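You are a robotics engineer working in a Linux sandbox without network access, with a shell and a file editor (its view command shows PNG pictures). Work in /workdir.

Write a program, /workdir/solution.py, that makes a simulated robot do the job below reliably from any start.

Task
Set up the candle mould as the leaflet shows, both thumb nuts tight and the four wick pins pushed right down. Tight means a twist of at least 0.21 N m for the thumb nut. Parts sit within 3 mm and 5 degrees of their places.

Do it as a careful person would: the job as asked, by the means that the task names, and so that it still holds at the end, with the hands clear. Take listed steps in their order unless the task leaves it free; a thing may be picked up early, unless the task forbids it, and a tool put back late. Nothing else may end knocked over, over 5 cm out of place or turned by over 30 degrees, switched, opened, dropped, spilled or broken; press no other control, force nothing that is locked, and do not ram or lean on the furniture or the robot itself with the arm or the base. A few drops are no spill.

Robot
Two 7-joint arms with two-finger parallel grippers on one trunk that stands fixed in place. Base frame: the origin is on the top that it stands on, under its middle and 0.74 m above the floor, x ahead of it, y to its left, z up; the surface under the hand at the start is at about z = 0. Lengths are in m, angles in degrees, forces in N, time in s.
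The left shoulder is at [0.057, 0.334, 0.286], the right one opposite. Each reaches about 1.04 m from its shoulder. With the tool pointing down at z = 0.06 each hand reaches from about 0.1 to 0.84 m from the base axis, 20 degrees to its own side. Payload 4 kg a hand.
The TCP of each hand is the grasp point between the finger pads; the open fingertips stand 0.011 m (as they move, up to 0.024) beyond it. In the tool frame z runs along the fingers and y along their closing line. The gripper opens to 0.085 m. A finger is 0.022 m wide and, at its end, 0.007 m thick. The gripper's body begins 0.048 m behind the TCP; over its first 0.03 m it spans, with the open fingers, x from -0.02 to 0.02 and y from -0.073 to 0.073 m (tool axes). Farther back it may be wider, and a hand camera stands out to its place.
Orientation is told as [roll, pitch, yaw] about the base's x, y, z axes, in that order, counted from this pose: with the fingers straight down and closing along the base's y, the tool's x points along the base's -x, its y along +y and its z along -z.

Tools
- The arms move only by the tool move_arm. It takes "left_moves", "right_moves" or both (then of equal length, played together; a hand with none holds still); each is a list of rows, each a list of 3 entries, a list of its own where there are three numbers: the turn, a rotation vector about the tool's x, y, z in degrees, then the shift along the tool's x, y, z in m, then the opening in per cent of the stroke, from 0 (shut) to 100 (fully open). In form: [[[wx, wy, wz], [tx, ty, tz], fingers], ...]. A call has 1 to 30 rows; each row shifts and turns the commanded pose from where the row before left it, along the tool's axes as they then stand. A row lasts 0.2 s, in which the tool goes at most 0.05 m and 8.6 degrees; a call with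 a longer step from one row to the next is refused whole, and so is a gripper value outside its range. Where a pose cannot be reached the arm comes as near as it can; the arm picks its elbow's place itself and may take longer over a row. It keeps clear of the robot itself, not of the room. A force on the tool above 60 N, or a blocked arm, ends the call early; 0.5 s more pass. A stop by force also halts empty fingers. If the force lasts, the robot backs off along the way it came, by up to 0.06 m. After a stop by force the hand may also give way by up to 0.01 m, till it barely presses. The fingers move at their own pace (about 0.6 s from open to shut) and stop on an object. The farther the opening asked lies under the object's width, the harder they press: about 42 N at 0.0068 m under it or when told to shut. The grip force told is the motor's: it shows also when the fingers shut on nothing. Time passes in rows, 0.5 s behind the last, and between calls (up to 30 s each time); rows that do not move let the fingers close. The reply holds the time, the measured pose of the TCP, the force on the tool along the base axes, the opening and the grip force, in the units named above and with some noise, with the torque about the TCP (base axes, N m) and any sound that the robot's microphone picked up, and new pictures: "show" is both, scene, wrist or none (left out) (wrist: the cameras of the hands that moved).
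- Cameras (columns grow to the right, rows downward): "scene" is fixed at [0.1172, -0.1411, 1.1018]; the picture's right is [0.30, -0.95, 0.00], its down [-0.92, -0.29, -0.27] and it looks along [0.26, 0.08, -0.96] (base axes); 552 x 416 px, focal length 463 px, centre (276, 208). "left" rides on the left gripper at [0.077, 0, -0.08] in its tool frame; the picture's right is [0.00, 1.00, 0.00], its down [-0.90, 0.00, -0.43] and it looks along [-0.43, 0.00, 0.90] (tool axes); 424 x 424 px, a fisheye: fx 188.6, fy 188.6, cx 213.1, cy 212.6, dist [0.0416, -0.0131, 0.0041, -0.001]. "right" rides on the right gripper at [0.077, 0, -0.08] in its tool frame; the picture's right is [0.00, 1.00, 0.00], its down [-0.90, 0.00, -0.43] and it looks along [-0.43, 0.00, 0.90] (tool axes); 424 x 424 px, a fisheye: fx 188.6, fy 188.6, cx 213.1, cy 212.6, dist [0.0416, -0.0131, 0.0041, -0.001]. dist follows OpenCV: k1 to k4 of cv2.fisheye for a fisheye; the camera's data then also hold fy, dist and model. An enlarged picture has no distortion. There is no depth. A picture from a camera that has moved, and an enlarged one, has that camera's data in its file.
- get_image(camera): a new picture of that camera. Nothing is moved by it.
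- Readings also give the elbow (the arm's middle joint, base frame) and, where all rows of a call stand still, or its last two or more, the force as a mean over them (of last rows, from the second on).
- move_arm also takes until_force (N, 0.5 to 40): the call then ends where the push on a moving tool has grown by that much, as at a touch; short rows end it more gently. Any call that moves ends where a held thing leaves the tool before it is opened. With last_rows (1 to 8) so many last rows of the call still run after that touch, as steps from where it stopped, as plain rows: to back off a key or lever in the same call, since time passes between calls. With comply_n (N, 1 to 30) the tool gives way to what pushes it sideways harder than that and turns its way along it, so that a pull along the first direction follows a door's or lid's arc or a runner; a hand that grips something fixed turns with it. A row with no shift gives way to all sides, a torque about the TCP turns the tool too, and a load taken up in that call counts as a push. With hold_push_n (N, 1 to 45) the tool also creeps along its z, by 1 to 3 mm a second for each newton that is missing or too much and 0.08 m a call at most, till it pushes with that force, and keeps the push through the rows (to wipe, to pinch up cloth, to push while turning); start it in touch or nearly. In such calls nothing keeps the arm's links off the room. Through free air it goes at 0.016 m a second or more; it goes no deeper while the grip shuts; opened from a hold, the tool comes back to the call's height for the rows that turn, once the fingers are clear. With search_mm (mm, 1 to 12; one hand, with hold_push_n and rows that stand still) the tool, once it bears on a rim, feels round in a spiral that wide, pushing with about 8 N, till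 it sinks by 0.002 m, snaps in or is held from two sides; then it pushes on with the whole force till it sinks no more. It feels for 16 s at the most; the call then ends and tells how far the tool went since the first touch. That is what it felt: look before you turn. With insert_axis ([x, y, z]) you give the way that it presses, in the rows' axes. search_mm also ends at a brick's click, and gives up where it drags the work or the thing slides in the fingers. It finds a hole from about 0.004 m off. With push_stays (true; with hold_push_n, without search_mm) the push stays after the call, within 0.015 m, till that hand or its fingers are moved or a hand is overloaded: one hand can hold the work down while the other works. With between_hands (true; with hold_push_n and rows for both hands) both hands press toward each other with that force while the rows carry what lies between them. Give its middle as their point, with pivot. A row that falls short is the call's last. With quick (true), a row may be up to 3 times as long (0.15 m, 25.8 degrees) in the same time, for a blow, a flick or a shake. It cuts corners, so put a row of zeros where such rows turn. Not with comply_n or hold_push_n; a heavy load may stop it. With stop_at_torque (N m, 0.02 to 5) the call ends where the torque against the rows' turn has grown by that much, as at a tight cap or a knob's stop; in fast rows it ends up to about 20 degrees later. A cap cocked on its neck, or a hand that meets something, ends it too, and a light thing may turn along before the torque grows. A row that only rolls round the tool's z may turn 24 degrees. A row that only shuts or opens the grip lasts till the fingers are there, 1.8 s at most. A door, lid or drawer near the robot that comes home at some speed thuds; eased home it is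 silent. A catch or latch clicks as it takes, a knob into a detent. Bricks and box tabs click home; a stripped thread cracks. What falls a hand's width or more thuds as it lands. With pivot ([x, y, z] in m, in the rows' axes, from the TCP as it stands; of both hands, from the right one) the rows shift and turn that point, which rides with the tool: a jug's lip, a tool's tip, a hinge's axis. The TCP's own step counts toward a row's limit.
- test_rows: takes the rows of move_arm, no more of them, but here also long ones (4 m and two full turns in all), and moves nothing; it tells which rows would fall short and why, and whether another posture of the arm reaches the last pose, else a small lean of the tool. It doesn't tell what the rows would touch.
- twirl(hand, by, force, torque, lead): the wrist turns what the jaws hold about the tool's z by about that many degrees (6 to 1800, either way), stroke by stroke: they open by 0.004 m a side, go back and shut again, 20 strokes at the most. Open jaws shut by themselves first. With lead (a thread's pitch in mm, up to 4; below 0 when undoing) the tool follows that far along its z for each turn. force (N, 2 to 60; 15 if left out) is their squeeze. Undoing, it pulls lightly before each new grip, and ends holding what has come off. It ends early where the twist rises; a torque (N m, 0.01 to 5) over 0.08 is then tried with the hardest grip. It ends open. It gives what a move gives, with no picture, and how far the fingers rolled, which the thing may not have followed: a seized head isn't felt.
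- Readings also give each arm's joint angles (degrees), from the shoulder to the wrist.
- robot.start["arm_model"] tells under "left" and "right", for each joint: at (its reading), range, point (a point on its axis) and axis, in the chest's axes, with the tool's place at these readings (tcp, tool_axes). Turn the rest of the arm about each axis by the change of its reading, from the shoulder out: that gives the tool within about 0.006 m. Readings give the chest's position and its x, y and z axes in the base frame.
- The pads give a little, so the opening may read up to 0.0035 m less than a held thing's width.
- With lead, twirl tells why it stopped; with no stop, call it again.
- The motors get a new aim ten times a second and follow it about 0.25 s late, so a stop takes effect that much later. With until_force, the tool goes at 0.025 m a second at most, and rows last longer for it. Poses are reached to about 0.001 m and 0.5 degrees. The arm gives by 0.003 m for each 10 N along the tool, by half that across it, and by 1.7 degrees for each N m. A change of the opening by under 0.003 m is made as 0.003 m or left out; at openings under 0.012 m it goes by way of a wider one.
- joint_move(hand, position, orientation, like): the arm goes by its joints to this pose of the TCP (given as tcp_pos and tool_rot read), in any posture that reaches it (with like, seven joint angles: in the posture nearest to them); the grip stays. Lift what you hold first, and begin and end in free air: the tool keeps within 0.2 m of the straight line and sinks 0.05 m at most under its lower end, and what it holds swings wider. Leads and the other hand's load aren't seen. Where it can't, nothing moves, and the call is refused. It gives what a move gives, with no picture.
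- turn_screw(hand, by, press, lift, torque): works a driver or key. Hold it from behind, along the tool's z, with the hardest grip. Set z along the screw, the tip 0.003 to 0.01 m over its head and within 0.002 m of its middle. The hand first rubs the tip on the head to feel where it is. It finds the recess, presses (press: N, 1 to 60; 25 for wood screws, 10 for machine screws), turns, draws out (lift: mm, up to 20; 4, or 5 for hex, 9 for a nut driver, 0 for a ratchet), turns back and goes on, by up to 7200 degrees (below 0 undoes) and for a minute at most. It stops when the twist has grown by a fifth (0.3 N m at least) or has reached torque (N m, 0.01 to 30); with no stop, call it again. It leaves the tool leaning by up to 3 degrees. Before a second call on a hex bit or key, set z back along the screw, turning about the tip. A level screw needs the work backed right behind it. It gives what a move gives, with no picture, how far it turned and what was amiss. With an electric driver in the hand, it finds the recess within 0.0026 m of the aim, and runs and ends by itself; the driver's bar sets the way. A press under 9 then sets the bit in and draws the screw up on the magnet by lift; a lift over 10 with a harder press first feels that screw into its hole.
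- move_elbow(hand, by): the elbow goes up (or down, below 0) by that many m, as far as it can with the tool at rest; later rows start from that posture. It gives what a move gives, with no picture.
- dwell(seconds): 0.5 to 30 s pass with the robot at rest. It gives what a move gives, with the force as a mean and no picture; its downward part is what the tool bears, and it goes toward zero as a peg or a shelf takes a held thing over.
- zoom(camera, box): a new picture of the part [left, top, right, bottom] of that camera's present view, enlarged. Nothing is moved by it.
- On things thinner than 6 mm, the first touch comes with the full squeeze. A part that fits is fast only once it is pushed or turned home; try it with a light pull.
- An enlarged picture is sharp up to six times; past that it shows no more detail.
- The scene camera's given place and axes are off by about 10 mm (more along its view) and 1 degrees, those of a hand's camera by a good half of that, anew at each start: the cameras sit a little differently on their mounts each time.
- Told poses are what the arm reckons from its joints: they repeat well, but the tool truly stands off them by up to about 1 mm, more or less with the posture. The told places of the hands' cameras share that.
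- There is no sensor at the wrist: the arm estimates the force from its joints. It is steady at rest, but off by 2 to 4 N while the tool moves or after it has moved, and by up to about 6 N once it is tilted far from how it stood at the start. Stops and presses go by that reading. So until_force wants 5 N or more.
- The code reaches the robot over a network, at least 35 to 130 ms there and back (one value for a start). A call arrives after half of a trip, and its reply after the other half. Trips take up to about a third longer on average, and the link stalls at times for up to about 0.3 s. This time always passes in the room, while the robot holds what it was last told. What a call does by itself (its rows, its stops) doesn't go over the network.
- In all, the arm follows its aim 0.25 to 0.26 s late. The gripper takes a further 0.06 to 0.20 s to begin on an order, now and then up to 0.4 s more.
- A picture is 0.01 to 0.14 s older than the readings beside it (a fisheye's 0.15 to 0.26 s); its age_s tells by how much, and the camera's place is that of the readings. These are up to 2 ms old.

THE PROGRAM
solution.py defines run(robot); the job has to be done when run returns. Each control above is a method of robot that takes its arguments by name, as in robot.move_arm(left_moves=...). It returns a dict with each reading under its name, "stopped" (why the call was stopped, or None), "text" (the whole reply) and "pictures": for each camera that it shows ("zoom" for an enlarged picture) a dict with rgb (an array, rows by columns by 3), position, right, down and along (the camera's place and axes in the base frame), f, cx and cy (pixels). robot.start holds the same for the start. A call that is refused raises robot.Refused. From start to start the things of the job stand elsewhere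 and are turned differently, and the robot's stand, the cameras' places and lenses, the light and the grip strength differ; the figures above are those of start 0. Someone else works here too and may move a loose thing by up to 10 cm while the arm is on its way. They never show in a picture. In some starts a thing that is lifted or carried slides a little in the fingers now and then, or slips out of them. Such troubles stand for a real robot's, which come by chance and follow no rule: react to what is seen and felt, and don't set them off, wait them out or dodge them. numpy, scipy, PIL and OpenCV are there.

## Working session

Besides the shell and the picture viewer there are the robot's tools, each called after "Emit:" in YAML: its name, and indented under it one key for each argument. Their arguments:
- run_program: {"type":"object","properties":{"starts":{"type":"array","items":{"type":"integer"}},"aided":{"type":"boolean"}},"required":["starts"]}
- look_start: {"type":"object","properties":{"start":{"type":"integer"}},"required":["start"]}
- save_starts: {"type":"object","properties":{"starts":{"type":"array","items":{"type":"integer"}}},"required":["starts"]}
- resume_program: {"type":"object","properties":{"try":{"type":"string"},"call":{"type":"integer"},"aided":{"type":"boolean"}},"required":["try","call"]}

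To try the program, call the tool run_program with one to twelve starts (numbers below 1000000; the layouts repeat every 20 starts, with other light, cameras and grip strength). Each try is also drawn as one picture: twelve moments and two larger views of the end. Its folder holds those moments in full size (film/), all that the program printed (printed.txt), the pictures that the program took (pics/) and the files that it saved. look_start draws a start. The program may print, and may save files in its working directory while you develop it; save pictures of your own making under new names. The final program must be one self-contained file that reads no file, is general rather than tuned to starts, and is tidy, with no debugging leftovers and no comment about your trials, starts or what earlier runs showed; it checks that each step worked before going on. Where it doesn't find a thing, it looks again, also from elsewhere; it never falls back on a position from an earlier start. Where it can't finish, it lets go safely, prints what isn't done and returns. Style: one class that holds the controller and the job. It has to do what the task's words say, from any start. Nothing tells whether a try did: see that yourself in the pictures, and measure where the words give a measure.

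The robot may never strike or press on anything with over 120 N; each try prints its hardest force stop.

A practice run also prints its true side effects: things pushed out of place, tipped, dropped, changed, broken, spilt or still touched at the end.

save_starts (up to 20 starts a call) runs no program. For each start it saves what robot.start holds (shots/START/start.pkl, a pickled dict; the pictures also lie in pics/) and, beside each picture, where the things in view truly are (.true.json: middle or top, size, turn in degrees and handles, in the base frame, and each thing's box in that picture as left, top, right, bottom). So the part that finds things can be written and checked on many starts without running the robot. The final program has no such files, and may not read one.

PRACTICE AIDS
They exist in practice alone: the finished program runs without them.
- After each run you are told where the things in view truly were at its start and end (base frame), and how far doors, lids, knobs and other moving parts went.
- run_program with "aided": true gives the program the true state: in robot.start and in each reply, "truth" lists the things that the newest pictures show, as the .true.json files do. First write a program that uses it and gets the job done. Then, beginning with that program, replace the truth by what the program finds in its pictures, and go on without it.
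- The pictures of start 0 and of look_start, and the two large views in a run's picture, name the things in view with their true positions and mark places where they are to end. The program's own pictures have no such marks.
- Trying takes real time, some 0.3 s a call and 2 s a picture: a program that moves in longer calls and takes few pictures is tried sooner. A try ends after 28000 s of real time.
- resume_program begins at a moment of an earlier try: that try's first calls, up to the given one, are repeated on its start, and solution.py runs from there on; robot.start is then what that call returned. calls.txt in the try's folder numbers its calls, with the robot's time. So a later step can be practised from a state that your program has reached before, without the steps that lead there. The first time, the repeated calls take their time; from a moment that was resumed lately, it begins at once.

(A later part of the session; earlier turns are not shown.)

```bash
cd /workdir && ls && wc -l src/*.py dev/*.py
```

```text
build.sh
dev
pics
runs
shots
solution.py
src
start0
t_truth.py
v
   394 src/a_vision.py
    37 src/b1_map.py
   231 src/b2_survey.py
   357 src/c_control.py
   486 src/d_job.py
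    35 dev/ba.py
    74 dev/ctl0.py
    91 dev/d_explore.py
    36 dev/ex1.py
    22 dev/ex2.py
    46 dev/ex3.py
    65 dev/lib0.py
    12 dev/live.py
    13 dev/mont.py
    50 dev/off.py
    22 dev/stats.py
     7 dev/sv.py
    20 dev/t1.py
    15 dev/t10.py
     7 dev/t11.py
    12 dev/t12.py
    10 dev/t13.py
    18 dev/t14.py
    26 dev/t15.py
    20 dev/t16.py
    15 dev/t17.py
    16 dev/t18.py
    51 dev/t2.py
    29 dev/t3.py
    25 dev/t4.py
    11 dev/t5.py
    11 dev/t6.py
    10 dev/t7.py
    10 dev/t7b.py
    11 dev/t8.py
    14 dev/t9.py
    99 dev/tail.py
   150 dev/vis.py
     9 dev/x_fast.py
    42 dev/x_nut.py
  2609 total
```

```bash
cd /workdir && cat src/a_vision.py
```

```text
"""Sets up the candle mould: plugs, tubes, plate, spacers, bar, thumb nuts, wick pins.

Parts are found in the hand cameras' pictures and measured by fitting their edges.
Every move is planned against a height map of the table. Poses are 4 x 4 matrices
in metres; the shapes of the parts and of the hand are given in millimetres.
"""
from functools import lru_cache
from types import SimpleNamespace as Bag

import cv2
import numpy as np
from numpy.linalg import inv, norm
from scipy.spatial import cKDTree
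from scipy.spatial.transform import Rotation

MM = 0.001
DEG = np.pi / 180
UNITS = np.repeat([MM, DEG], 3)


# ---------------------------------------------------------------- geometry

def turn(vector):
    return Rotation.from_rotvec(vector).as_matrix()


def twist(rotation):
    return Rotation.from_matrix(rotation[:3, :3]).as_rotvec()


def frame(rotation=np.eye(3), place=(0, 0, 0)):
    pose = np.eye(4)
    pose[:3, :3], pose[:3, 3] = rotation, place
    return pose


def shift(x=0.0, y=0.0, z=0.0):
    return frame(place=(x, y, z))


def spin(yaw=0.0, tilt=0.0, roll=0.0):
    return frame(Rotation.from_euler('xyz', [roll, tilt, yaw], degrees=True).as_matrix())


def apply(pose, points):
    return np.asarray(points) @ pose[:3, :3].T + pose[:3, 3]


def unit(vectors):
    return vectors / (norm(vectors, axis=-1, keepdims=True) + 1e-12)


def lean(pose):
    """Angle between the pose's z axis and the vertical, in degrees."""
    return np.arccos(np.clip(pose[2, 2], -1, 1)) / DEG


def apart(one, other):
    """Level distance between two poses."""
    return norm(one[:2, 3] - other[:2, 3])


def at_height(pose, z):
    return shift(z=z - pose[2, 3]) @ pose


DOWN = frame(np.diag([-1.0, 1.0, -1.0]))


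# ------------------------------------------------------------------ shapes

def segment(start, end):
    """Points along a straight edge, each with the edge's direction."""
    start, end = np.array(start, float), np.array(end, float)
    count = max(2, int(norm(end - start) / 1.5))
    points = start + np.outer((np.arange(count) + 0.5) / count, end - start)
    return np.hstack([points, np.tile(unit(end - start), (count, 1))])


def circle(x, z, radius):
    angle = np.linspace(0, 2 * np.pi, int(20 + 4 * radius), endpoint=False)
    cos, sin = np.cos(angle), np.sin(angle)
    return np.column_stack([x + radius * cos, radius * sin, z + 0 * cos, -sin, cos, 0 * cos])


def shape(box=None, lathe=None, holes=(), lines=()):
    """A box or a turned body (rows of height and radius) with turned holes along x."""
    form = Bag(lathe=None, holes=[(x, np.array(rows, float)) for x, rows in holes])
    edges = [segment(*line) for line in lines]
    edges += [circle(x, z, r) for x, rows in holes for z, r in rows]
    if lathe:
        form.lathe = np.array(lathe, float)
        edges += [circle(0, z, r) for z, r in lathe]
        box = (2 * form.lathe[:, 1].max(),) * 2 + (lathe[-1][0],)
    elif box:
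        ring = [(x * box[0] / 2, y * box[1] / 2) for x, y in ((-1, -1), (1, -1), (1, 1), (-1, 1))]
        for here, before in zip(ring, ring[-1:] + ring):
            edges += [segment(here + (z,), before + (z,)) for z in (0, box[2])]
            edges.append(segment(here + (0,), here + (box[2],)))
    form.size = np.array(box or (0, 0, 0), float)
    form.bounds = form.size * [[-0.5, -0.5, 0], [0.5, 0.5, 1]]
    form.edges, form.reach = edges, norm(np.vstack(edges)[:, :3], axis=1).max()
    return form


def corners(form, pose):
    box = np.stack(np.meshgrid(*form.bounds.T), -1).reshape(-1, 3)
    return apply(pose, box * MM)


def upside_down(kind):
    """The move that puts a part's top where its foot was."""
    return shift(z=SHAPES[kind].size[2] * MM) @ spin(0, 180)


def solid(form, points):
    """Tells which points, all within the shape's bounds, lie in its material."""
    x, y, z = np.moveaxis(points, -1, 0)
    full = (z > 0.05) & (z < form.size[2] - 0.05)
    if form.lathe is not None:
        full &= np.hypot(x, y) < np.interp(z, *form.lathe.T) - 0.1
    for middle, rows in form.holes:
        full &= (np.hypot(x - middle, y) > np.interp(z, *rows.T) + 0.1) | (z < rows[0, 0])
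    return full


def pierce(bounds, pose, points, eye):
    """Where the rays from the points to the eye enter and leave each box."""
    back = inv(pose)
    start = apply(back, points) / MM
    ray = apply(back, eye) / MM - start
    reach, ray = norm(ray, axis=1), unit(ray) + 1e-9
    steps = (bounds[..., None, :] - start) / ray
    near = np.maximum(steps.min(-3).max(-1), 0.4)
    far = np.minimum(steps.max(-3).min(-1), reach)
    return start, ray, near, far


def hides(form, pose, points, eye):
    start, ray, near, far = pierce(form.bounds, pose, points, eye)
    hit = far > near
    steps = near[hit, None] + np.outer((far - near)[hit], np.linspace(0, 1, 32) ** 1.5)
    hit[hit] = solid(form, start[hit, None] + ray[hit, None] * steps[..., None]).any(1)
    return hit


def silhouette(form, eye):
    """The side lines of a turned body as seen from the eye (in the shape's frame)."""
    lines = []
    rows = [] if form.lathe is None else form.lathe
    for (z0, radius), (z1, next_radius) in zip(rows, rows[1:]):
        if radius == next_radius and norm(eye[:2]) > 1.05 * radius:
            for side in (-1, 1):
                angle = np.arctan2(eye[1], eye[0]) + side * np.arccos(radius / norm(eye[:2]))
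                x, y = radius * np.cos(angle), radius * np.sin(angle)
                lines.append(segment((x, y, z0), (x, y, z1)))
    return lines


CELLS = (-90, -30, 30, 90)
RODS = (-137.5, 137.5)
SHAPES = {
    'base': shape((320, 85, 20), holes=[(x, [(12, 20.5), (18, 20.5), (20, 22.4)]) for x in CELLS]),
    'rod': shape(lathe=[(0, 4), (145.3, 4), (146.5, 2.9)]),
    'plug': shape(lathe=[(0, 20), (14, 20), (14.01, 16.5), (20, 16.5), (26, 14.1)],
                  holes=[(0, [(13, 1.8), (26, 12.1)])]),
    'tube': shape(lathe=[(0, 20), (90, 20)], holes=[(0, [(0, 17), (89.2, 17)])]),
    'plate': shape((305, 54, 13), holes=[(x, [(7.7, 15.8), (13, 20.9)]) for x in CELLS]
                   + [(x, [(11, 4.4), (13, 6.35)]) for x in RODS]),
    'spacer': shape(lathe=[(0, 10), (20, 10)], holes=[(0, [(19, 4.5), (20, 5.5)])]),
    'bar': shape((305, 20, 10), holes=[(x, [(6.5, 1.9), (10, 5.25)]) for x in CELLS]
                 + [(x, [(8, 4.5), (10, 6.5)]) for x in RODS]),
    'nut': shape(lathe=[(0, 8), (4, 8), (4.01, 15), (16, 15)], holes=[(0, [(4, 4.2), (16, 4.2)])]),
    'pin': shape(lathe=[(0, 1.5), (136, 1.5), (136.01, 6.8), (154.5, 6.8)]),
}


# ---------------------------------------------------------------- the hand

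CAMERA = frame(np.array([[0, -0.9022, -0.4312], [1, 0, 0], [0, -0.4312, 0.9022]]), (0.077, 0, -0.08))


def fingertip(width):
    """How far the fingertips stand beyond the TCP at this opening (mm)."""
    return np.sqrt(57.5 ** 2 - (width / 2 - 5.6) ** 2) - 33


def finger_pads(width):
    """The edges of the finger pads that the hand's own camera sees."""
    end = fingertip(width) + 0.4
    root = end - 37.4
    lines = []
    for side in (-1, 1):
        face, seam, back = (side * (width / 2 + depth) for depth in (0.05, 1.6, 6.68))
        lines += [((11, y, root + 1), (11, y, end - 6)) for y in (face, seam, back)]
        lines += [((-11, face, root + 1), (-11, face, end - 6)), ((11, seam, root), (11, back, root)),
                  ((10, face, root), (-10, face, root)), ((5, face, end), (-5, face, end))]
    return shape(lines=lines)


def finger_boxes(width):
    """Boxes round the fingers, their links and the front of the gripper's body."""
    end, half = fingertip(width), width / 2
    rows = [(11, half, half + 7, end - 38, end), (11.5, half + 7, half + 13, end - 38, end - 6)]
    levels = np.linspace(end - 38, -66, 5)
    outer = np.linspace(half + 32, 62 + width / 7, 5)
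    inner = np.linspace(half, 0, 5)
    rows += [(19.5, inner[k + 1], outer[k + 1], levels[k + 1], levels[k]) for k in range(4)]
    rows += [(19.5, 0, outer[-1], -95, -66), (20, 0, 38, -80, -48)]
    return np.array([[[-x, min(side * a, side * b), z0], [x, max(side * a, side * b), z1]]
                     for x, a, b, z0, z1 in rows for side in (-1, 1)])


@lru_cache(maxsize=32)
def hand_points(width):
    """Points on the hand's outside, in metres in the tool frame."""
    others = [[[-55, -19, -120], [-30, 19, -79]], [[30, -20, -125], [99, 20, -79]],
              [[-45, -46, -165], [80, 46, -138]]]
    points = []
    for low, high in list(finger_boxes(width)) + others:
        axes = [np.linspace(a, b, int((b - a) / 5) + 2) for a, b in zip(low, high)]
        grid = np.stack(np.meshgrid(*axes), -1).reshape(-1, 3)
        points.append(grid[((grid == low) | (grid == high)).any(1)])
    for z in np.arange(-80, -360, -8):
        radius = np.interp(-z, [80, 100, 165, 170, 280, 300], [30, 38, 38, 46, 46, 52])
        points += [circle(0, z, r)[::4, :3] for r in (radius, radius - 6)]
    return np.vstack(points) * MM


# ------------------------------------------------------------------ vision

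def make_view(picture, fix):
    """A picture with its corrected camera pose and its colour gradients."""
    axes = np.column_stack([picture['right'], picture['down'], picture['along']])
    left, _, right = np.linalg.svd(axes)
    told = frame(left @ right, picture['position'])
    smooth = cv2.GaussianBlur(picture['rgb'].astype(np.float32), (0, 0), 1.0)
    gx = cv2.Sobel(smooth, cv2.CV_32F, 1, 0, scale=1 / 8)
    gy = cv2.Sobel(smooth, cv2.CV_32F, 0, 1, scale=1 / 8)
    noise = max(0.25, float(np.median(np.sqrt((gx ** 2 + gy ** 2).sum(2)))))
    return Bag(told=told, pose=told @ fix, f=picture['f'], dist=None, rgb=smooth, gx=gx, gy=gy,
               centre=np.array([picture['cx'], picture['cy']]) - 0.5, noise=noise)


def project(view, points):
    ray = (points - view.pose[:3, 3]) @ view.pose[:3, :3]
    if view.dist is None:
        return view.centre + view.f * ray[..., :2] / np.maximum(ray[..., 2:], 1e-4)
    angle = np.arctan2(norm(ray[..., :2], axis=-1), ray[..., 2])
    radius = view.f * angle * np.polyval([*view.dist[::-1], 1], angle ** 2)
    return view.centre + unit(ray[..., :2]) * radius[..., None]


def sample(image, pixels):
    flat = pixels.reshape(-1, 2).astype(np.float32)
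    table = np.pad(flat, ((0, 512 - len(flat) % 512), (0, 0))).reshape(-1, 512, 2)
    values = cv2.remap(image, table, None, cv2.INTER_LINEAR).reshape((-1,) + image.shape[2:])
    return values[:len(flat)].reshape(pixels.shape[:-1] + image.shape[2:])


def in_sight(view, points, screens=()):
    """Tells which points lie in the picture and are hidden by neither hand nor screens."""
    eye, pixels = view.pose[:3, 3], project(view, points)
    seen = ((pixels > 3) & (pixels < np.array(view.rgb.shape[1::-1]) - 4)).all(1)
    if view.boxes is not None:
        _, _, near, far = pierce(view.boxes, view.tool, points[seen], eye)
        seen[seen] = (far < near).all(0)
    for form, pose in screens:
        seen[seen] = ~hides(form, pose, points[seen], eye)
    return seen


def sight(view, parts, pivot, screens=()):
    """The edge points that the parts should show in the view; a fit moves them about pivot."""
    eye, rows = view.pose[:3, 3], []
    for form, pose in parts:
        for edge in form.edges + silhouette(form, apply(inv(pose), eye) / MM):
            rows.append(np.column_stack([apply(pose, edge[:, :3] * MM), edge[:, 3:] @ pose[:3, :3].T,
                                         np.full(len(edge), len(rows))]))
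    rows = np.vstack(rows)
    cells = np.column_stack([project(view, rows[:, :3]) // 4, rows[:, 6]])
    rows = rows[np.unique(cells, axis=0, return_index=True)[1]]
    rows = rows[abs((unit(eye - rows[:, :3]) * rows[:, 3:6]).sum(1)) < 0.98]
    rows = rows[in_sight(view, rows[:, :3], [*parts, *screens])]
    back = inv(pivot)
    found = Bag(view=view, pivot=pivot, points=apply(back, rows[:, :3]), along=rows[:, 3:6] @ back[:3, :3].T)
    if len(rows) > 8:
        pixels, normal, _ = edge_pixels(found, np.eye(4))
        near = cKDTree(pixels).query(pixels, 8)[1]
        gap = abs(((pixels[near] - pixels[:, None]) * normal[:, None]).sum(2))
        parallel = abs((normal[near] * normal[:, None]).sum(2)) > 0.9
        close = norm(pixels[near] - pixels[:, None], axis=2) < 8
        clear = ~(close & parallel & (gap < 3) & (rows[near, 6] != rows[:, None, 6])).any(1)
        found.points, found.along = found.points[clear], found.along[clear]
    return found


def edge_pixels(seen, change):
    """Pixels, edge normals and the pixels' derivatives by a further shift and turn."""
    pose = seen.pivot @ change
    points = apply(pose, seen.points)
    pixels = project(seen.view, points)
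    by_shift = np.stack([(project(seen.view, points + 1e-5 * axis) - pixels) / 1e-5
                         for axis in pose[:3, :3].T], -1)
    along = unit(np.einsum('nij,nj->ni', by_shift, seen.along))
    slope = np.concatenate([by_shift, np.cross(seen.points[:, None], by_shift)], -1)
    return pixels, along[:, ::-1] * [-1, 1], slope


def find_edges(view, pixels, normal, reach):
    """Offset along each normal to the likeliest edge within reach, and its weight."""
    half = int(np.ceil(reach)) + 1
    steps = np.arange(-half, half + 1.0)
    along = normal[:, ::-1] * [1, -1]
    probes = (pixels[:, None, None] + steps[:, None, None] * normal[:, None, None]
              + np.array([[-1.5], [0], [1.5]]) * along[:, None, None])
    gx, gy = sample(view.gx, probes).mean(2), sample(view.gy, probes).mean(2)
    across, lengthwise = (norm(gx * way[:, None, :1] + gy * way[:, None, 1:], axis=2)
                          for way in (normal, along))
    before, here, after = across[:, :-2], across[:, 1:-1], across[:, 2:]
    peak = (here >= before) & (here > after) & (here > 1.6 * view.noise) & (here > 2 * lengthwise[:, 1:-1])
    best = (peak * np.sqrt(here) * np.exp(-2 * (steps[1:-1] / half) ** 2)).argmax(1)
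    before, here, after, peak = (a[np.arange(len(best)), best] for a in (before, here, after, peak))
    fine = np.clip(0.5 * (before - after) / (before - 2 * here + after - 1e-9), -0.5, 0.5)
    return steps[1:-1][best] + fine, peak * here ** 2 / (here ** 2 + (3 * view.noise) ** 2)


def edge_field(view, blur):
    """The picture's edge directions as double-angle vectors of length 0 to 1."""
    xx, yy, xy = ((a * b).sum(2) for a, b in ((view.gx, view.gx), (view.gy, view.gy), (view.gx, view.gy)))
    energy = xx + yy + (3 * view.noise) ** 2
    return cv2.GaussianBlur(np.dstack([(xx - yy) / energy, 2 * xy / energy]), (0, 0), blur)


def search(sights, spans, steps):
    """Tries a grid of shifts and turns; returns the one whose edges agree best."""
    axes = [np.arange(-round(span / step), round(span / step) + 1) * step for span, step in zip(spans, steps)]
    grid = np.stack(np.meshgrid(*axes), -1).reshape(-1, 6).astype(np.float32)
    score = -1e-3 * norm(grid / steps, axis=1)
    for seen in sights:
        if len(seen.points):
            pixels, normal, slope = (a[::len(a) // 160 + 1] for a in edge_pixels(seen, np.eye(4)))
            blur = max(0.5, 0.5 * np.median(abs(slope[..., :3]).max((1, 2))) * steps[0])
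            probes = pixels + (grid @ slope.reshape(-1, 6).T).reshape(len(grid), -1, 2)
            doubled = np.column_stack([normal[:, 0] ** 2 - normal[:, 1] ** 2, 2 * normal.prod(1)])
            score += sample(edge_field(seen.view, blur), probes).reshape(len(grid), -1) @ doubled.ravel()
    best = grid[score.argmax()]
    return frame(turn(best[3:]), best[:3])


def fit(sights, sigmas, offset=np.eye(4), reaches=(1.5, 1.0, 0.6, 0.6)):
    """Robust fit of the edges. The pivot already lies by offset from where it was expected."""
    sights = [seen for seen in sights if len(seen.points)]
    change, prior = np.eye(4), np.asarray(sigmas, float) ** -2
    if not sights:
        return Bag(change=change, match=0.0, count=0)
    for reach in reaches:
        rows = []
        for seen in sights:
            pixels, normal, slope = edge_pixels(seen, change)
            span = max(2.0, reach * MM * np.median(norm(slope[..., :3], axis=2)))
            rows.append(np.column_stack([np.einsum('ni,nij->nj', normal, slope),
                                         *find_edges(seen.view, pixels, normal, span),
                                         np.full(len(pixels), span / 4)]))
        rows = np.vstack(rows)
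        slope, (gap, weight, scale) = rows[:, :6], rows[:, 6:].T
        moved = np.concatenate([(offset @ change)[:3, 3], twist(offset @ change)])
        step = np.zeros(6)
        for widen in (3, 2, 1, 1, 1, 1):
            trust = weight / (1 + ((gap - slope @ step) / (scale * widen)) ** 2) / 4
            step = np.linalg.solve(slope.T @ (slope * trust[:, None]) + np.diag(prior),
                                   slope.T @ (trust * gap) - prior * moved)
        change = change @ frame(turn(step[3:]), step[:3])
    good = (weight > 0) & (abs(gap - slope @ step) < 2 * scale)
    return Bag(change=change, match=good.mean(), count=int(good.sum()))


def measure(views, parts, pivot, sigmas, spans=None, screens=()):
    """Where the rigid group of parts, given in the pivot's frame, really is.

    sigmas and spans hold three shifts in mm and three turns in degrees along the pivot's axes.
    """
    def sights(pose):
        return [sight(view, [(form, pose @ place) for form, place in parts], pose, screens) for view in views]

    offset = np.eye(4)
    if spans is not None:
        size = max(max(norm(place[:3, 3]) / MM, form.reach) for form, place in parts)
        step = max(1.0, max(spans[:3]) / 14)
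        steps = np.array([step, step, 2 * step] + [step / max(size, 20) / DEG] * 3)
        offset = search(sights(pivot), np.array(spans) * UNITS, steps * UNITS)
    result = fit(sights(pivot @ offset), np.array(sigmas) * UNITS, offset)
    result.pose = pivot @ offset @ result.change
    return result
```

```bash
cd /workdir && cat src/b1_map.py src/b2_survey.py
```

```text
# ------------------------------------------------------------- the workplace

MAP_CORNER, MAP_STEP, MAP_SIZE = np.array([-0.45, -1.0]), 0.002, (750, 1050)


def map_cells(points):
    """Row and column of the height map under each point."""
    cells = np.rint((points[..., :2] - MAP_CORNER) / MAP_STEP).astype(int)
    return np.clip(cells, 0, np.array(MAP_SIZE) - 1)


def raise_map(heights, points, top):
    """Raises the map to top within the points' outline."""
    cells = map_cells(points)
    low, high = cells.min(0), cells.max(0) + 1
    mask = np.zeros(high - low, np.uint8)
    cv2.fillConvexPoly(mask, cv2.convexHull((cells - low)[:, ::-1].astype(np.int32)), 1)
    patch = heights[low[0]:high[0], low[1]:high[1]]
    np.maximum(patch, mask * np.float32(top), out=patch)


def body_points(form, pose):
    """Points along a shape's edges."""
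    return apply(pose, np.vstack(form.edges)[::2, :3] * MM)


def widen(heights, margin):
    """The map with every obstacle grown by margin (mm), or shrunk if that is below 0."""
    size = 2 * round(abs(margin) * MM / MAP_STEP) + 1
    disc = np.uint8(np.hypot(*np.indices((size, size)) - size // 2) <= size // 2 + 0.3)
    return (cv2.dilate if margin > 0 else cv2.erode)(heights, disc)


def is_clear(heights, points):
    return bool((points[:, 2] > heights[tuple(map_cells(points).T)] - MM / 2).all())


# -------------------------------------------------------------- the survey

# What marks a part from above: a colour, the height at which it shows, the size of the patch that
# has it (length and width, or inner and outer radius) and the height of its foot, all in mm; then
# the patch's full contrast with its border.
LOOKS = {
    'base': Bag(colour='dark', height=20, face=(320, 85), foot=0, full=0.3),
    'plate': Bag(colour='blue', height=20, face=(305, 54), foot=7, full=0.14),
    'bar': Bag(colour='yellow', height=20, face=(305, 20), foot=12, full=0.14),
    'pin': Bag(colour='dark', height=154, face=(0, 6), foot=6, full=0.45),
    'tube': Bag(colour='dark', height=90, face=(0, 15), foot=0, full=0.9),
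    'plug': Bag(colour='red', height=18, face=(0, 19), foot=0, full=0.18),
    'nut': Bag(colour='yellow', height=15, face=(0, 14), foot=0, full=0.14),
    'spacer': Bag(colour='light', height=20, face=(5, 10), foot=0, full=0.4),
}
MAP_POINTS = np.dstack([*(np.indices(MAP_SIZE) * MAP_STEP + MAP_CORNER[:, None, None]), np.zeros(MAP_SIZE)])
BALL = unit(np.delete(np.indices((3, 3, 3)).reshape(3, -1).T - 1.0, 13, axis=0))


def fill_outline(mask, pixels):
    cv2.fillConvexPoly(mask, cv2.convexHull(np.rint(pixels).astype(np.int32)), 1)


def make_chart(whole, tiles, limbs):
    """All that the camera sees from one place past its hand and the limbs, laid out on the map."""
    hidden = np.zeros(whole.rgb.shape[:2], np.uint8)
    for box in whole.boxes:
        fill_outline(hidden, project(whole, corners(Bag(bounds=box), whole.tool)))
    for centre in limbs:
        if apply(inv(whole.pose), centre)[2] > 0.06:
            fill_outline(hidden, project(whole, centre + BALL * 0.05))
    pixels = project(whole, MAP_POINTS)
    seen = (sample(cv2.dilate(hidden, np.ones((7, 7))), pixels) == 0) \
        & (norm(pixels - whole.centre, axis=2) < 0.98 * whole.centre.min())
    rgb = sample(whole.rgb, pixels)
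    near = seen & (norm(MAP_POINTS[..., :2] - whole.pose[:2, 3], axis=2) < 0.4)
    rgb /= np.median(rgb[near], axis=0)
    for tile in sorted(tiles, key=lambda tile: tile.f):
        pixels = project(tile, MAP_POINTS)
        inside = seen & ((pixels > 1) & (pixels < len(tile.rgb) - 2)).all(2)
        if inside.any():
            patch = sample(tile.rgb, pixels[inside])
            rgb[inside] = patch * np.median(rgb[inside] / (patch + 1), axis=0)
    red, green, blue = np.moveaxis(rgb, 2, 0)
    total = red + green + blue + 0.1
    light = np.log(total / 3)
    colours = dict(red=(red - 2 * green + blue) / total, yellow=(green - blue) / total,
                   blue=(blue - red) / total, light=light, dark=-light)
    return Bag(eye=whole.pose[:3, 3], whole=whole, tiles=tiles, seen=seen.astype(np.uint8), colours=colours)


def raised(chart, image, height):
    """A chart's image as it falls on the level plane at this height (m)."""
    scale = 1 - height / chart.eye[2]
    row, column = (chart.eye[:2] - MAP_CORNER) / MAP_STEP * (1 - scale)
    return cv2.warpAffine(image, np.array([[scale, 0, column], [0, scale, row]]), MAP_SIZE[::-1])


def round_candidates(charts, kind):
    """The places that best show the part's patch of colour, in two charts if possible."""
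    look = LOOKS[kind]
    inner, outer = look.face
    x, y = (np.indices((23, 23)) - 11) * MAP_STEP / MM
    radius, sector = np.hypot(x, y), np.arctan2(y, x) // (np.pi / 2) % 4
    masks = [(radius >= inner) & (radius <= outer)] + [radius < inner - 1] * (inner > 0)
    masks += [(radius >= outer + 2) & (radius <= outer + 6) & (sector == k) for k in range(4)]
    scores = []
    for chart in charts:
        image = raised(chart, chart.colours[look.colour].clip(-1, 1), look.height * MM)
        face, *rest = (cv2.filter2D(image, -1, np.float32(mask / mask.sum())) for mask in masks)
        contrast = face - (np.max(rest, axis=0) + np.mean(rest, axis=0)) / 2
        seen = cv2.erode(raised(chart, chart.seen, look.height * MM), np.ones((outer + 7,) * 2))
        scores.append(cv2.dilate(contrast.clip(0) * seen, np.ones((3, 3))))
    second, best = np.sort(scores, axis=0)[-2:]
    score, found = cv2.blur(0.3 * best + 0.7 * second, (3, 3)), []
    while len(found) < 12 and score.max() > look.full / 3:
        cell = np.unravel_index(score.argmax(), MAP_SIZE)
        found.append(Bag(kind=kind, pose=shift(*MAP_POINTS[cell]), contrast=score[cell]))
        cv2.circle(score, (int(cell[1]), int(cell[0])), outer + 3, 0, -1)
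    return found


def long_candidates(charts, kind):
    """The places and turns that best show the part's strip of colour."""
    look, step, side = LOOKS[kind], 4 * MM, 480
    seen = [raised(chart, chart.seen, look.height * MM) for chart in charts]
    images = [raised(chart, chart.colours[look.colour], look.height * MM) for chart in charts]
    count = np.sum(seen, axis=0)
    image = (np.multiply(images, seen).sum(0) / np.maximum(count, 1)).clip(0, 3 * look.full) * (count > 1)
    image = cv2.blur(np.float32(np.dstack([image, count < 2])), (3, 3))
    length, width = (int(size * MM / step) // 2 for size in look.face)
    found = []
    for yaw in range(0, 180, 2):
        grid = shift(x=0.3) @ spin(yaw) @ shift(-side * step / 2, -side * step / 2)
        to_map = np.column_stack([grid[:2, :2] * step, grid[:2, 3] - MAP_CORNER]) / MAP_STEP
        turned, unseen = cv2.split(cv2.warpAffine(image, to_map[::-1], (side, side), borderValue=(0, 1),
                                                  flags=cv2.INTER_LINEAR | cv2.WARP_INVERSE_MAP))
        flank, end = cv2.blur(turned + unseen, (2 * length + 1, 3)), cv2.blur(turned + unseen, (7, 2 * width + 1))
        border = [np.roll(flank, way * (width + 2), 0) for way in (-1, 1)]
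        border += [np.roll(end, way * (length + 4), 1) for way in (-1, 1)]
        score = (cv2.blur(turned, (2 * length + 1, 2 * width + 1))
                 - (np.max(border, axis=0) + np.mean(border, axis=0)) / 2)
        score[cv2.blur(unseen, (2 * length + 1, 2 * width + 1), borderType=cv2.BORDER_REPLICATE) > 0.1] = 0
        y, x = np.unravel_index(score.argmax(), score.shape)
        found.append(Bag(kind=kind, pose=grid @ shift(x * step, y * step), contrast=score[y, x]))
    found.sort(key=lambda thing: -thing.contrast)
    return [thing for k, thing in enumerate(found) if thing.contrast > look.full / 3
            and all(apart(thing.pose, other.pose) > 0.08 for other in found[:k])][:3]


def group(kind):
    """The shapes that make up a thing, in its own frame."""
    rods = [(SHAPES['rod'], shift(x * MM, 0, 0.02)) for x in RODS] * (kind == 'base')
    return [(SHAPES[kind], np.eye(4))] + rods


def hub(thing):
    """A level frame at the middle of where the thing is gripped."""
    size = SHAPES[thing.kind].size[2]
    return shift(*apply(thing.pose, (0, 0, (size - 9 if thing.kind == 'pin' else size / 2) * MM)))


def bodies(things):
    return [(form, thing.pose @ place) for thing in things for form, place in group(thing.kind)]


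def above_table(kind, pose):
    """The pose, lifted where the part would reach into the table."""
    return shift(z=max(0, -corners(SHAPES[kind], pose)[:, 2].min())) @ pose


def confirm(charts, thing, parts, screens):
    """Fits a candidate's edges in the nearest charts; sets its pose and the evidence for it."""
    look, long = LOOKS[thing.kind], SHAPES[thing.kind].lathe is None
    thing.pose = at_height(thing.pose, look.foot * MM)
    spots = apply(at_height(thing.pose, look.height * MM), np.outer((0, -0.1, 0.1) if long else (0,), (1, 0, 0)))
    sigmas = {'plate': (8, 8, 6, 8, 2, 5), 'bar': (8, 8, 2, 1, 1, 5),
              'base': (8, 8, 0.3, 0.002, 0.002, 5)}.get(thing.kind, (5, 5, 0.3, 0.1, 0.1, 0.01))
    fits = []
    for chart in sorted(charts, key=lambda chart: norm(chart.eye - spots[0])):
        tiles = [tile for tile in chart.tiles if in_sight(tile, spots).any()]
        shown = raised(chart, chart.seen, look.height * MM)[tuple(map_cells(spots).T)].any()
        if tiles and shown and len(fits) < 3:
            tiles.sort(key=lambda tile: abs(project(tile, spots) - len(tile.rgb) / 2).max())
            found = thing
            for spans in ((28, 14, 0, 0, 0, 10), (5, 4, 0, 0, 0, 1.5)) if long else ((6, 6, 0, 0, 0, 0),):
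                found = measure(tiles[:3 if long else 1], parts, found.pose, sigmas, spans, screens)
            fits.append(found)
    fits = sorted([found for found in fits if found.count >= 8], key=lambda found: -found.match)[:2]
    fits = [found for found in fits if apart(found.pose, fits[0].pose) < 0.007]
    if fits:
        middle = np.mean([found.pose[:3, 3] for found in fits], axis=0)
        thing.pose = above_table(thing.kind, frame(fits[0].pose[:3, :3], middle))
    thing.match = np.mean([found.match for found in fits]) if fits else 0.0 if long else 0.5
    thing.evidence = min(1, thing.contrast / look.full) + thing.match
    return thing


def overlaps(thing, other):
    """Tells whether the thing's middle lies within the other one's outline."""
    place = apply(inv(other.pose), thing.pose[:3, 3])[:2] / MM
    return bool((abs(place) < SHAPES[other.kind].size[:2] / 2 + 4).all())


def find_things(charts, kind, count, known, ruled_out, before=()):
    """Up to count things of this kind, apart from the known ones and the places ruled out.

    Those that stand where one was seen before are trusted more.
    """
    ruled_out = [thing for thing in ruled_out if thing.kind == kind]
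    candidates = (long_candidates if SHAPES[kind].lathe is None else round_candidates)(charts, kind)
    candidates = [confirm(charts, thing, group(kind), bodies(known)) for thing in candidates
                  if not any(overlaps(thing, other) for other in known + ruled_out)]
    for thing in candidates:
        thing.evidence += 0.25 * any(other.kind == kind and apart(thing.pose, other.pose) < 0.008 for other in before)
        if kind == 'pin':
            thing.evidence -= 0.2 * all(abs(apart(thing.pose, other.pose) - 0.039) > 0.006 for other in candidates)
    found = []
    for thing in sorted(candidates, key=lambda thing: -thing.evidence):
        if thing.evidence > (1.7 if kind == 'nut' else 1.2) and not any(overlaps(thing, other) for other in found):
            found.append(thing)
    return found[:count]


LEAFLET = shape(lines=[((0, -211, 0), (0, 211, 0)), ((145, -211, 268), (145, 211, 268))]
                + [((0, y, 0), (145, y, 268)) for y in (-211, 211)])
WALL = shape(lines=[((0, -900, 0), (0, 700, 0))])


def find_furniture(charts, pins):
    """The lower edges of the leaflet, which stands beside the pin rack, and of the wall behind it."""
    places = np.array([pin.pose[:2, 3] for pin in pins])
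    across = np.linalg.svd(places - places.mean(0))[2][1]
    across *= np.sign(across[0])
    leaflet = shift(*places.mean(0)) @ spin(np.arctan2(across[1], across[0]) / DEG) @ shift(0.09, 0.3)
    views = [chart.whole for chart in charts]
    for spans in ((70, 90, 0, 0, 0, 10), (20, 20, 0, 0, 0, 2)):
        leaflet = measure(views, [(LEAFLET, np.eye(4))], leaflet, (30, 30, 0.1, 0.01, 0.01, 3), spans).pose
    wall = leaflet @ shift(x=0.21)
    for spans in ((60, 0, 0, 0, 0, 8), (14, 0, 0, 0, 0, 1)):
        wall = measure(views, [(WALL, np.eye(4))], wall, (30, 0.1, 0.1, 0.01, 0.01, 3), spans).pose
    return leaflet, wall


def clutter_heights(charts, outlines):
    """Heights of everything that all charts show as not being bare table, but for the outlined bodies."""
    masks = []
    for chart in charts:
        known = np.zeros(MAP_SIZE, np.uint8)
        for points in outlines:
            drop = chart.eye[2] / np.maximum(chart.eye[2] - points[:, 2:], 0.05)
            fill_outline(known, ((chart.eye + (points - chart.eye) * drop)[:, 1::-1] - MAP_CORNER[::-1]) / MAP_STEP)
        open_view = (cv2.dilate(known, np.ones((7, 7))) == 0) & (cv2.erode(chart.seen, np.ones((7, 7))) > 0)
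        light = cv2.blur(chart.colours['light'], (3, 3))
        busy = cv2.morphologyEx(light, cv2.MORPH_GRADIENT, np.ones((3, 3))) > 0.14
        for colour in ('red', 'yellow', 'blue'):
            busy |= cv2.blur(chart.colours[colour], (3, 3)) > 0.07
        busy = cv2.morphologyEx(np.uint8(busy & open_view), cv2.MORPH_CLOSE, np.ones((13, 13)))
        busy = cv2.dilate(busy, np.ones((4, 4)))
        masks.append(np.uint8(busy + 64 * (open_view & (busy == 0))))
    heights, standing = np.zeros(MAP_SIZE, np.float32), None
    for height in np.arange(0.004, 0.29, 0.008):
        votes = np.array([raised(chart, mask, height) for chart, mask in zip(charts, masks)])
        if standing is None:
            ground = np.uint8((votes.max(0) == 1) & (votes.sum(0) > 1))
            standing = cv2.morphologyEx(ground, cv2.MORPH_OPEN, np.ones((7, 7))) > 0
        standing &= cv2.dilate(np.uint8(votes.max(0) == 1), np.ones((5, 5))) > 0
        heights[standing] = height + 0.004
    return heights
```

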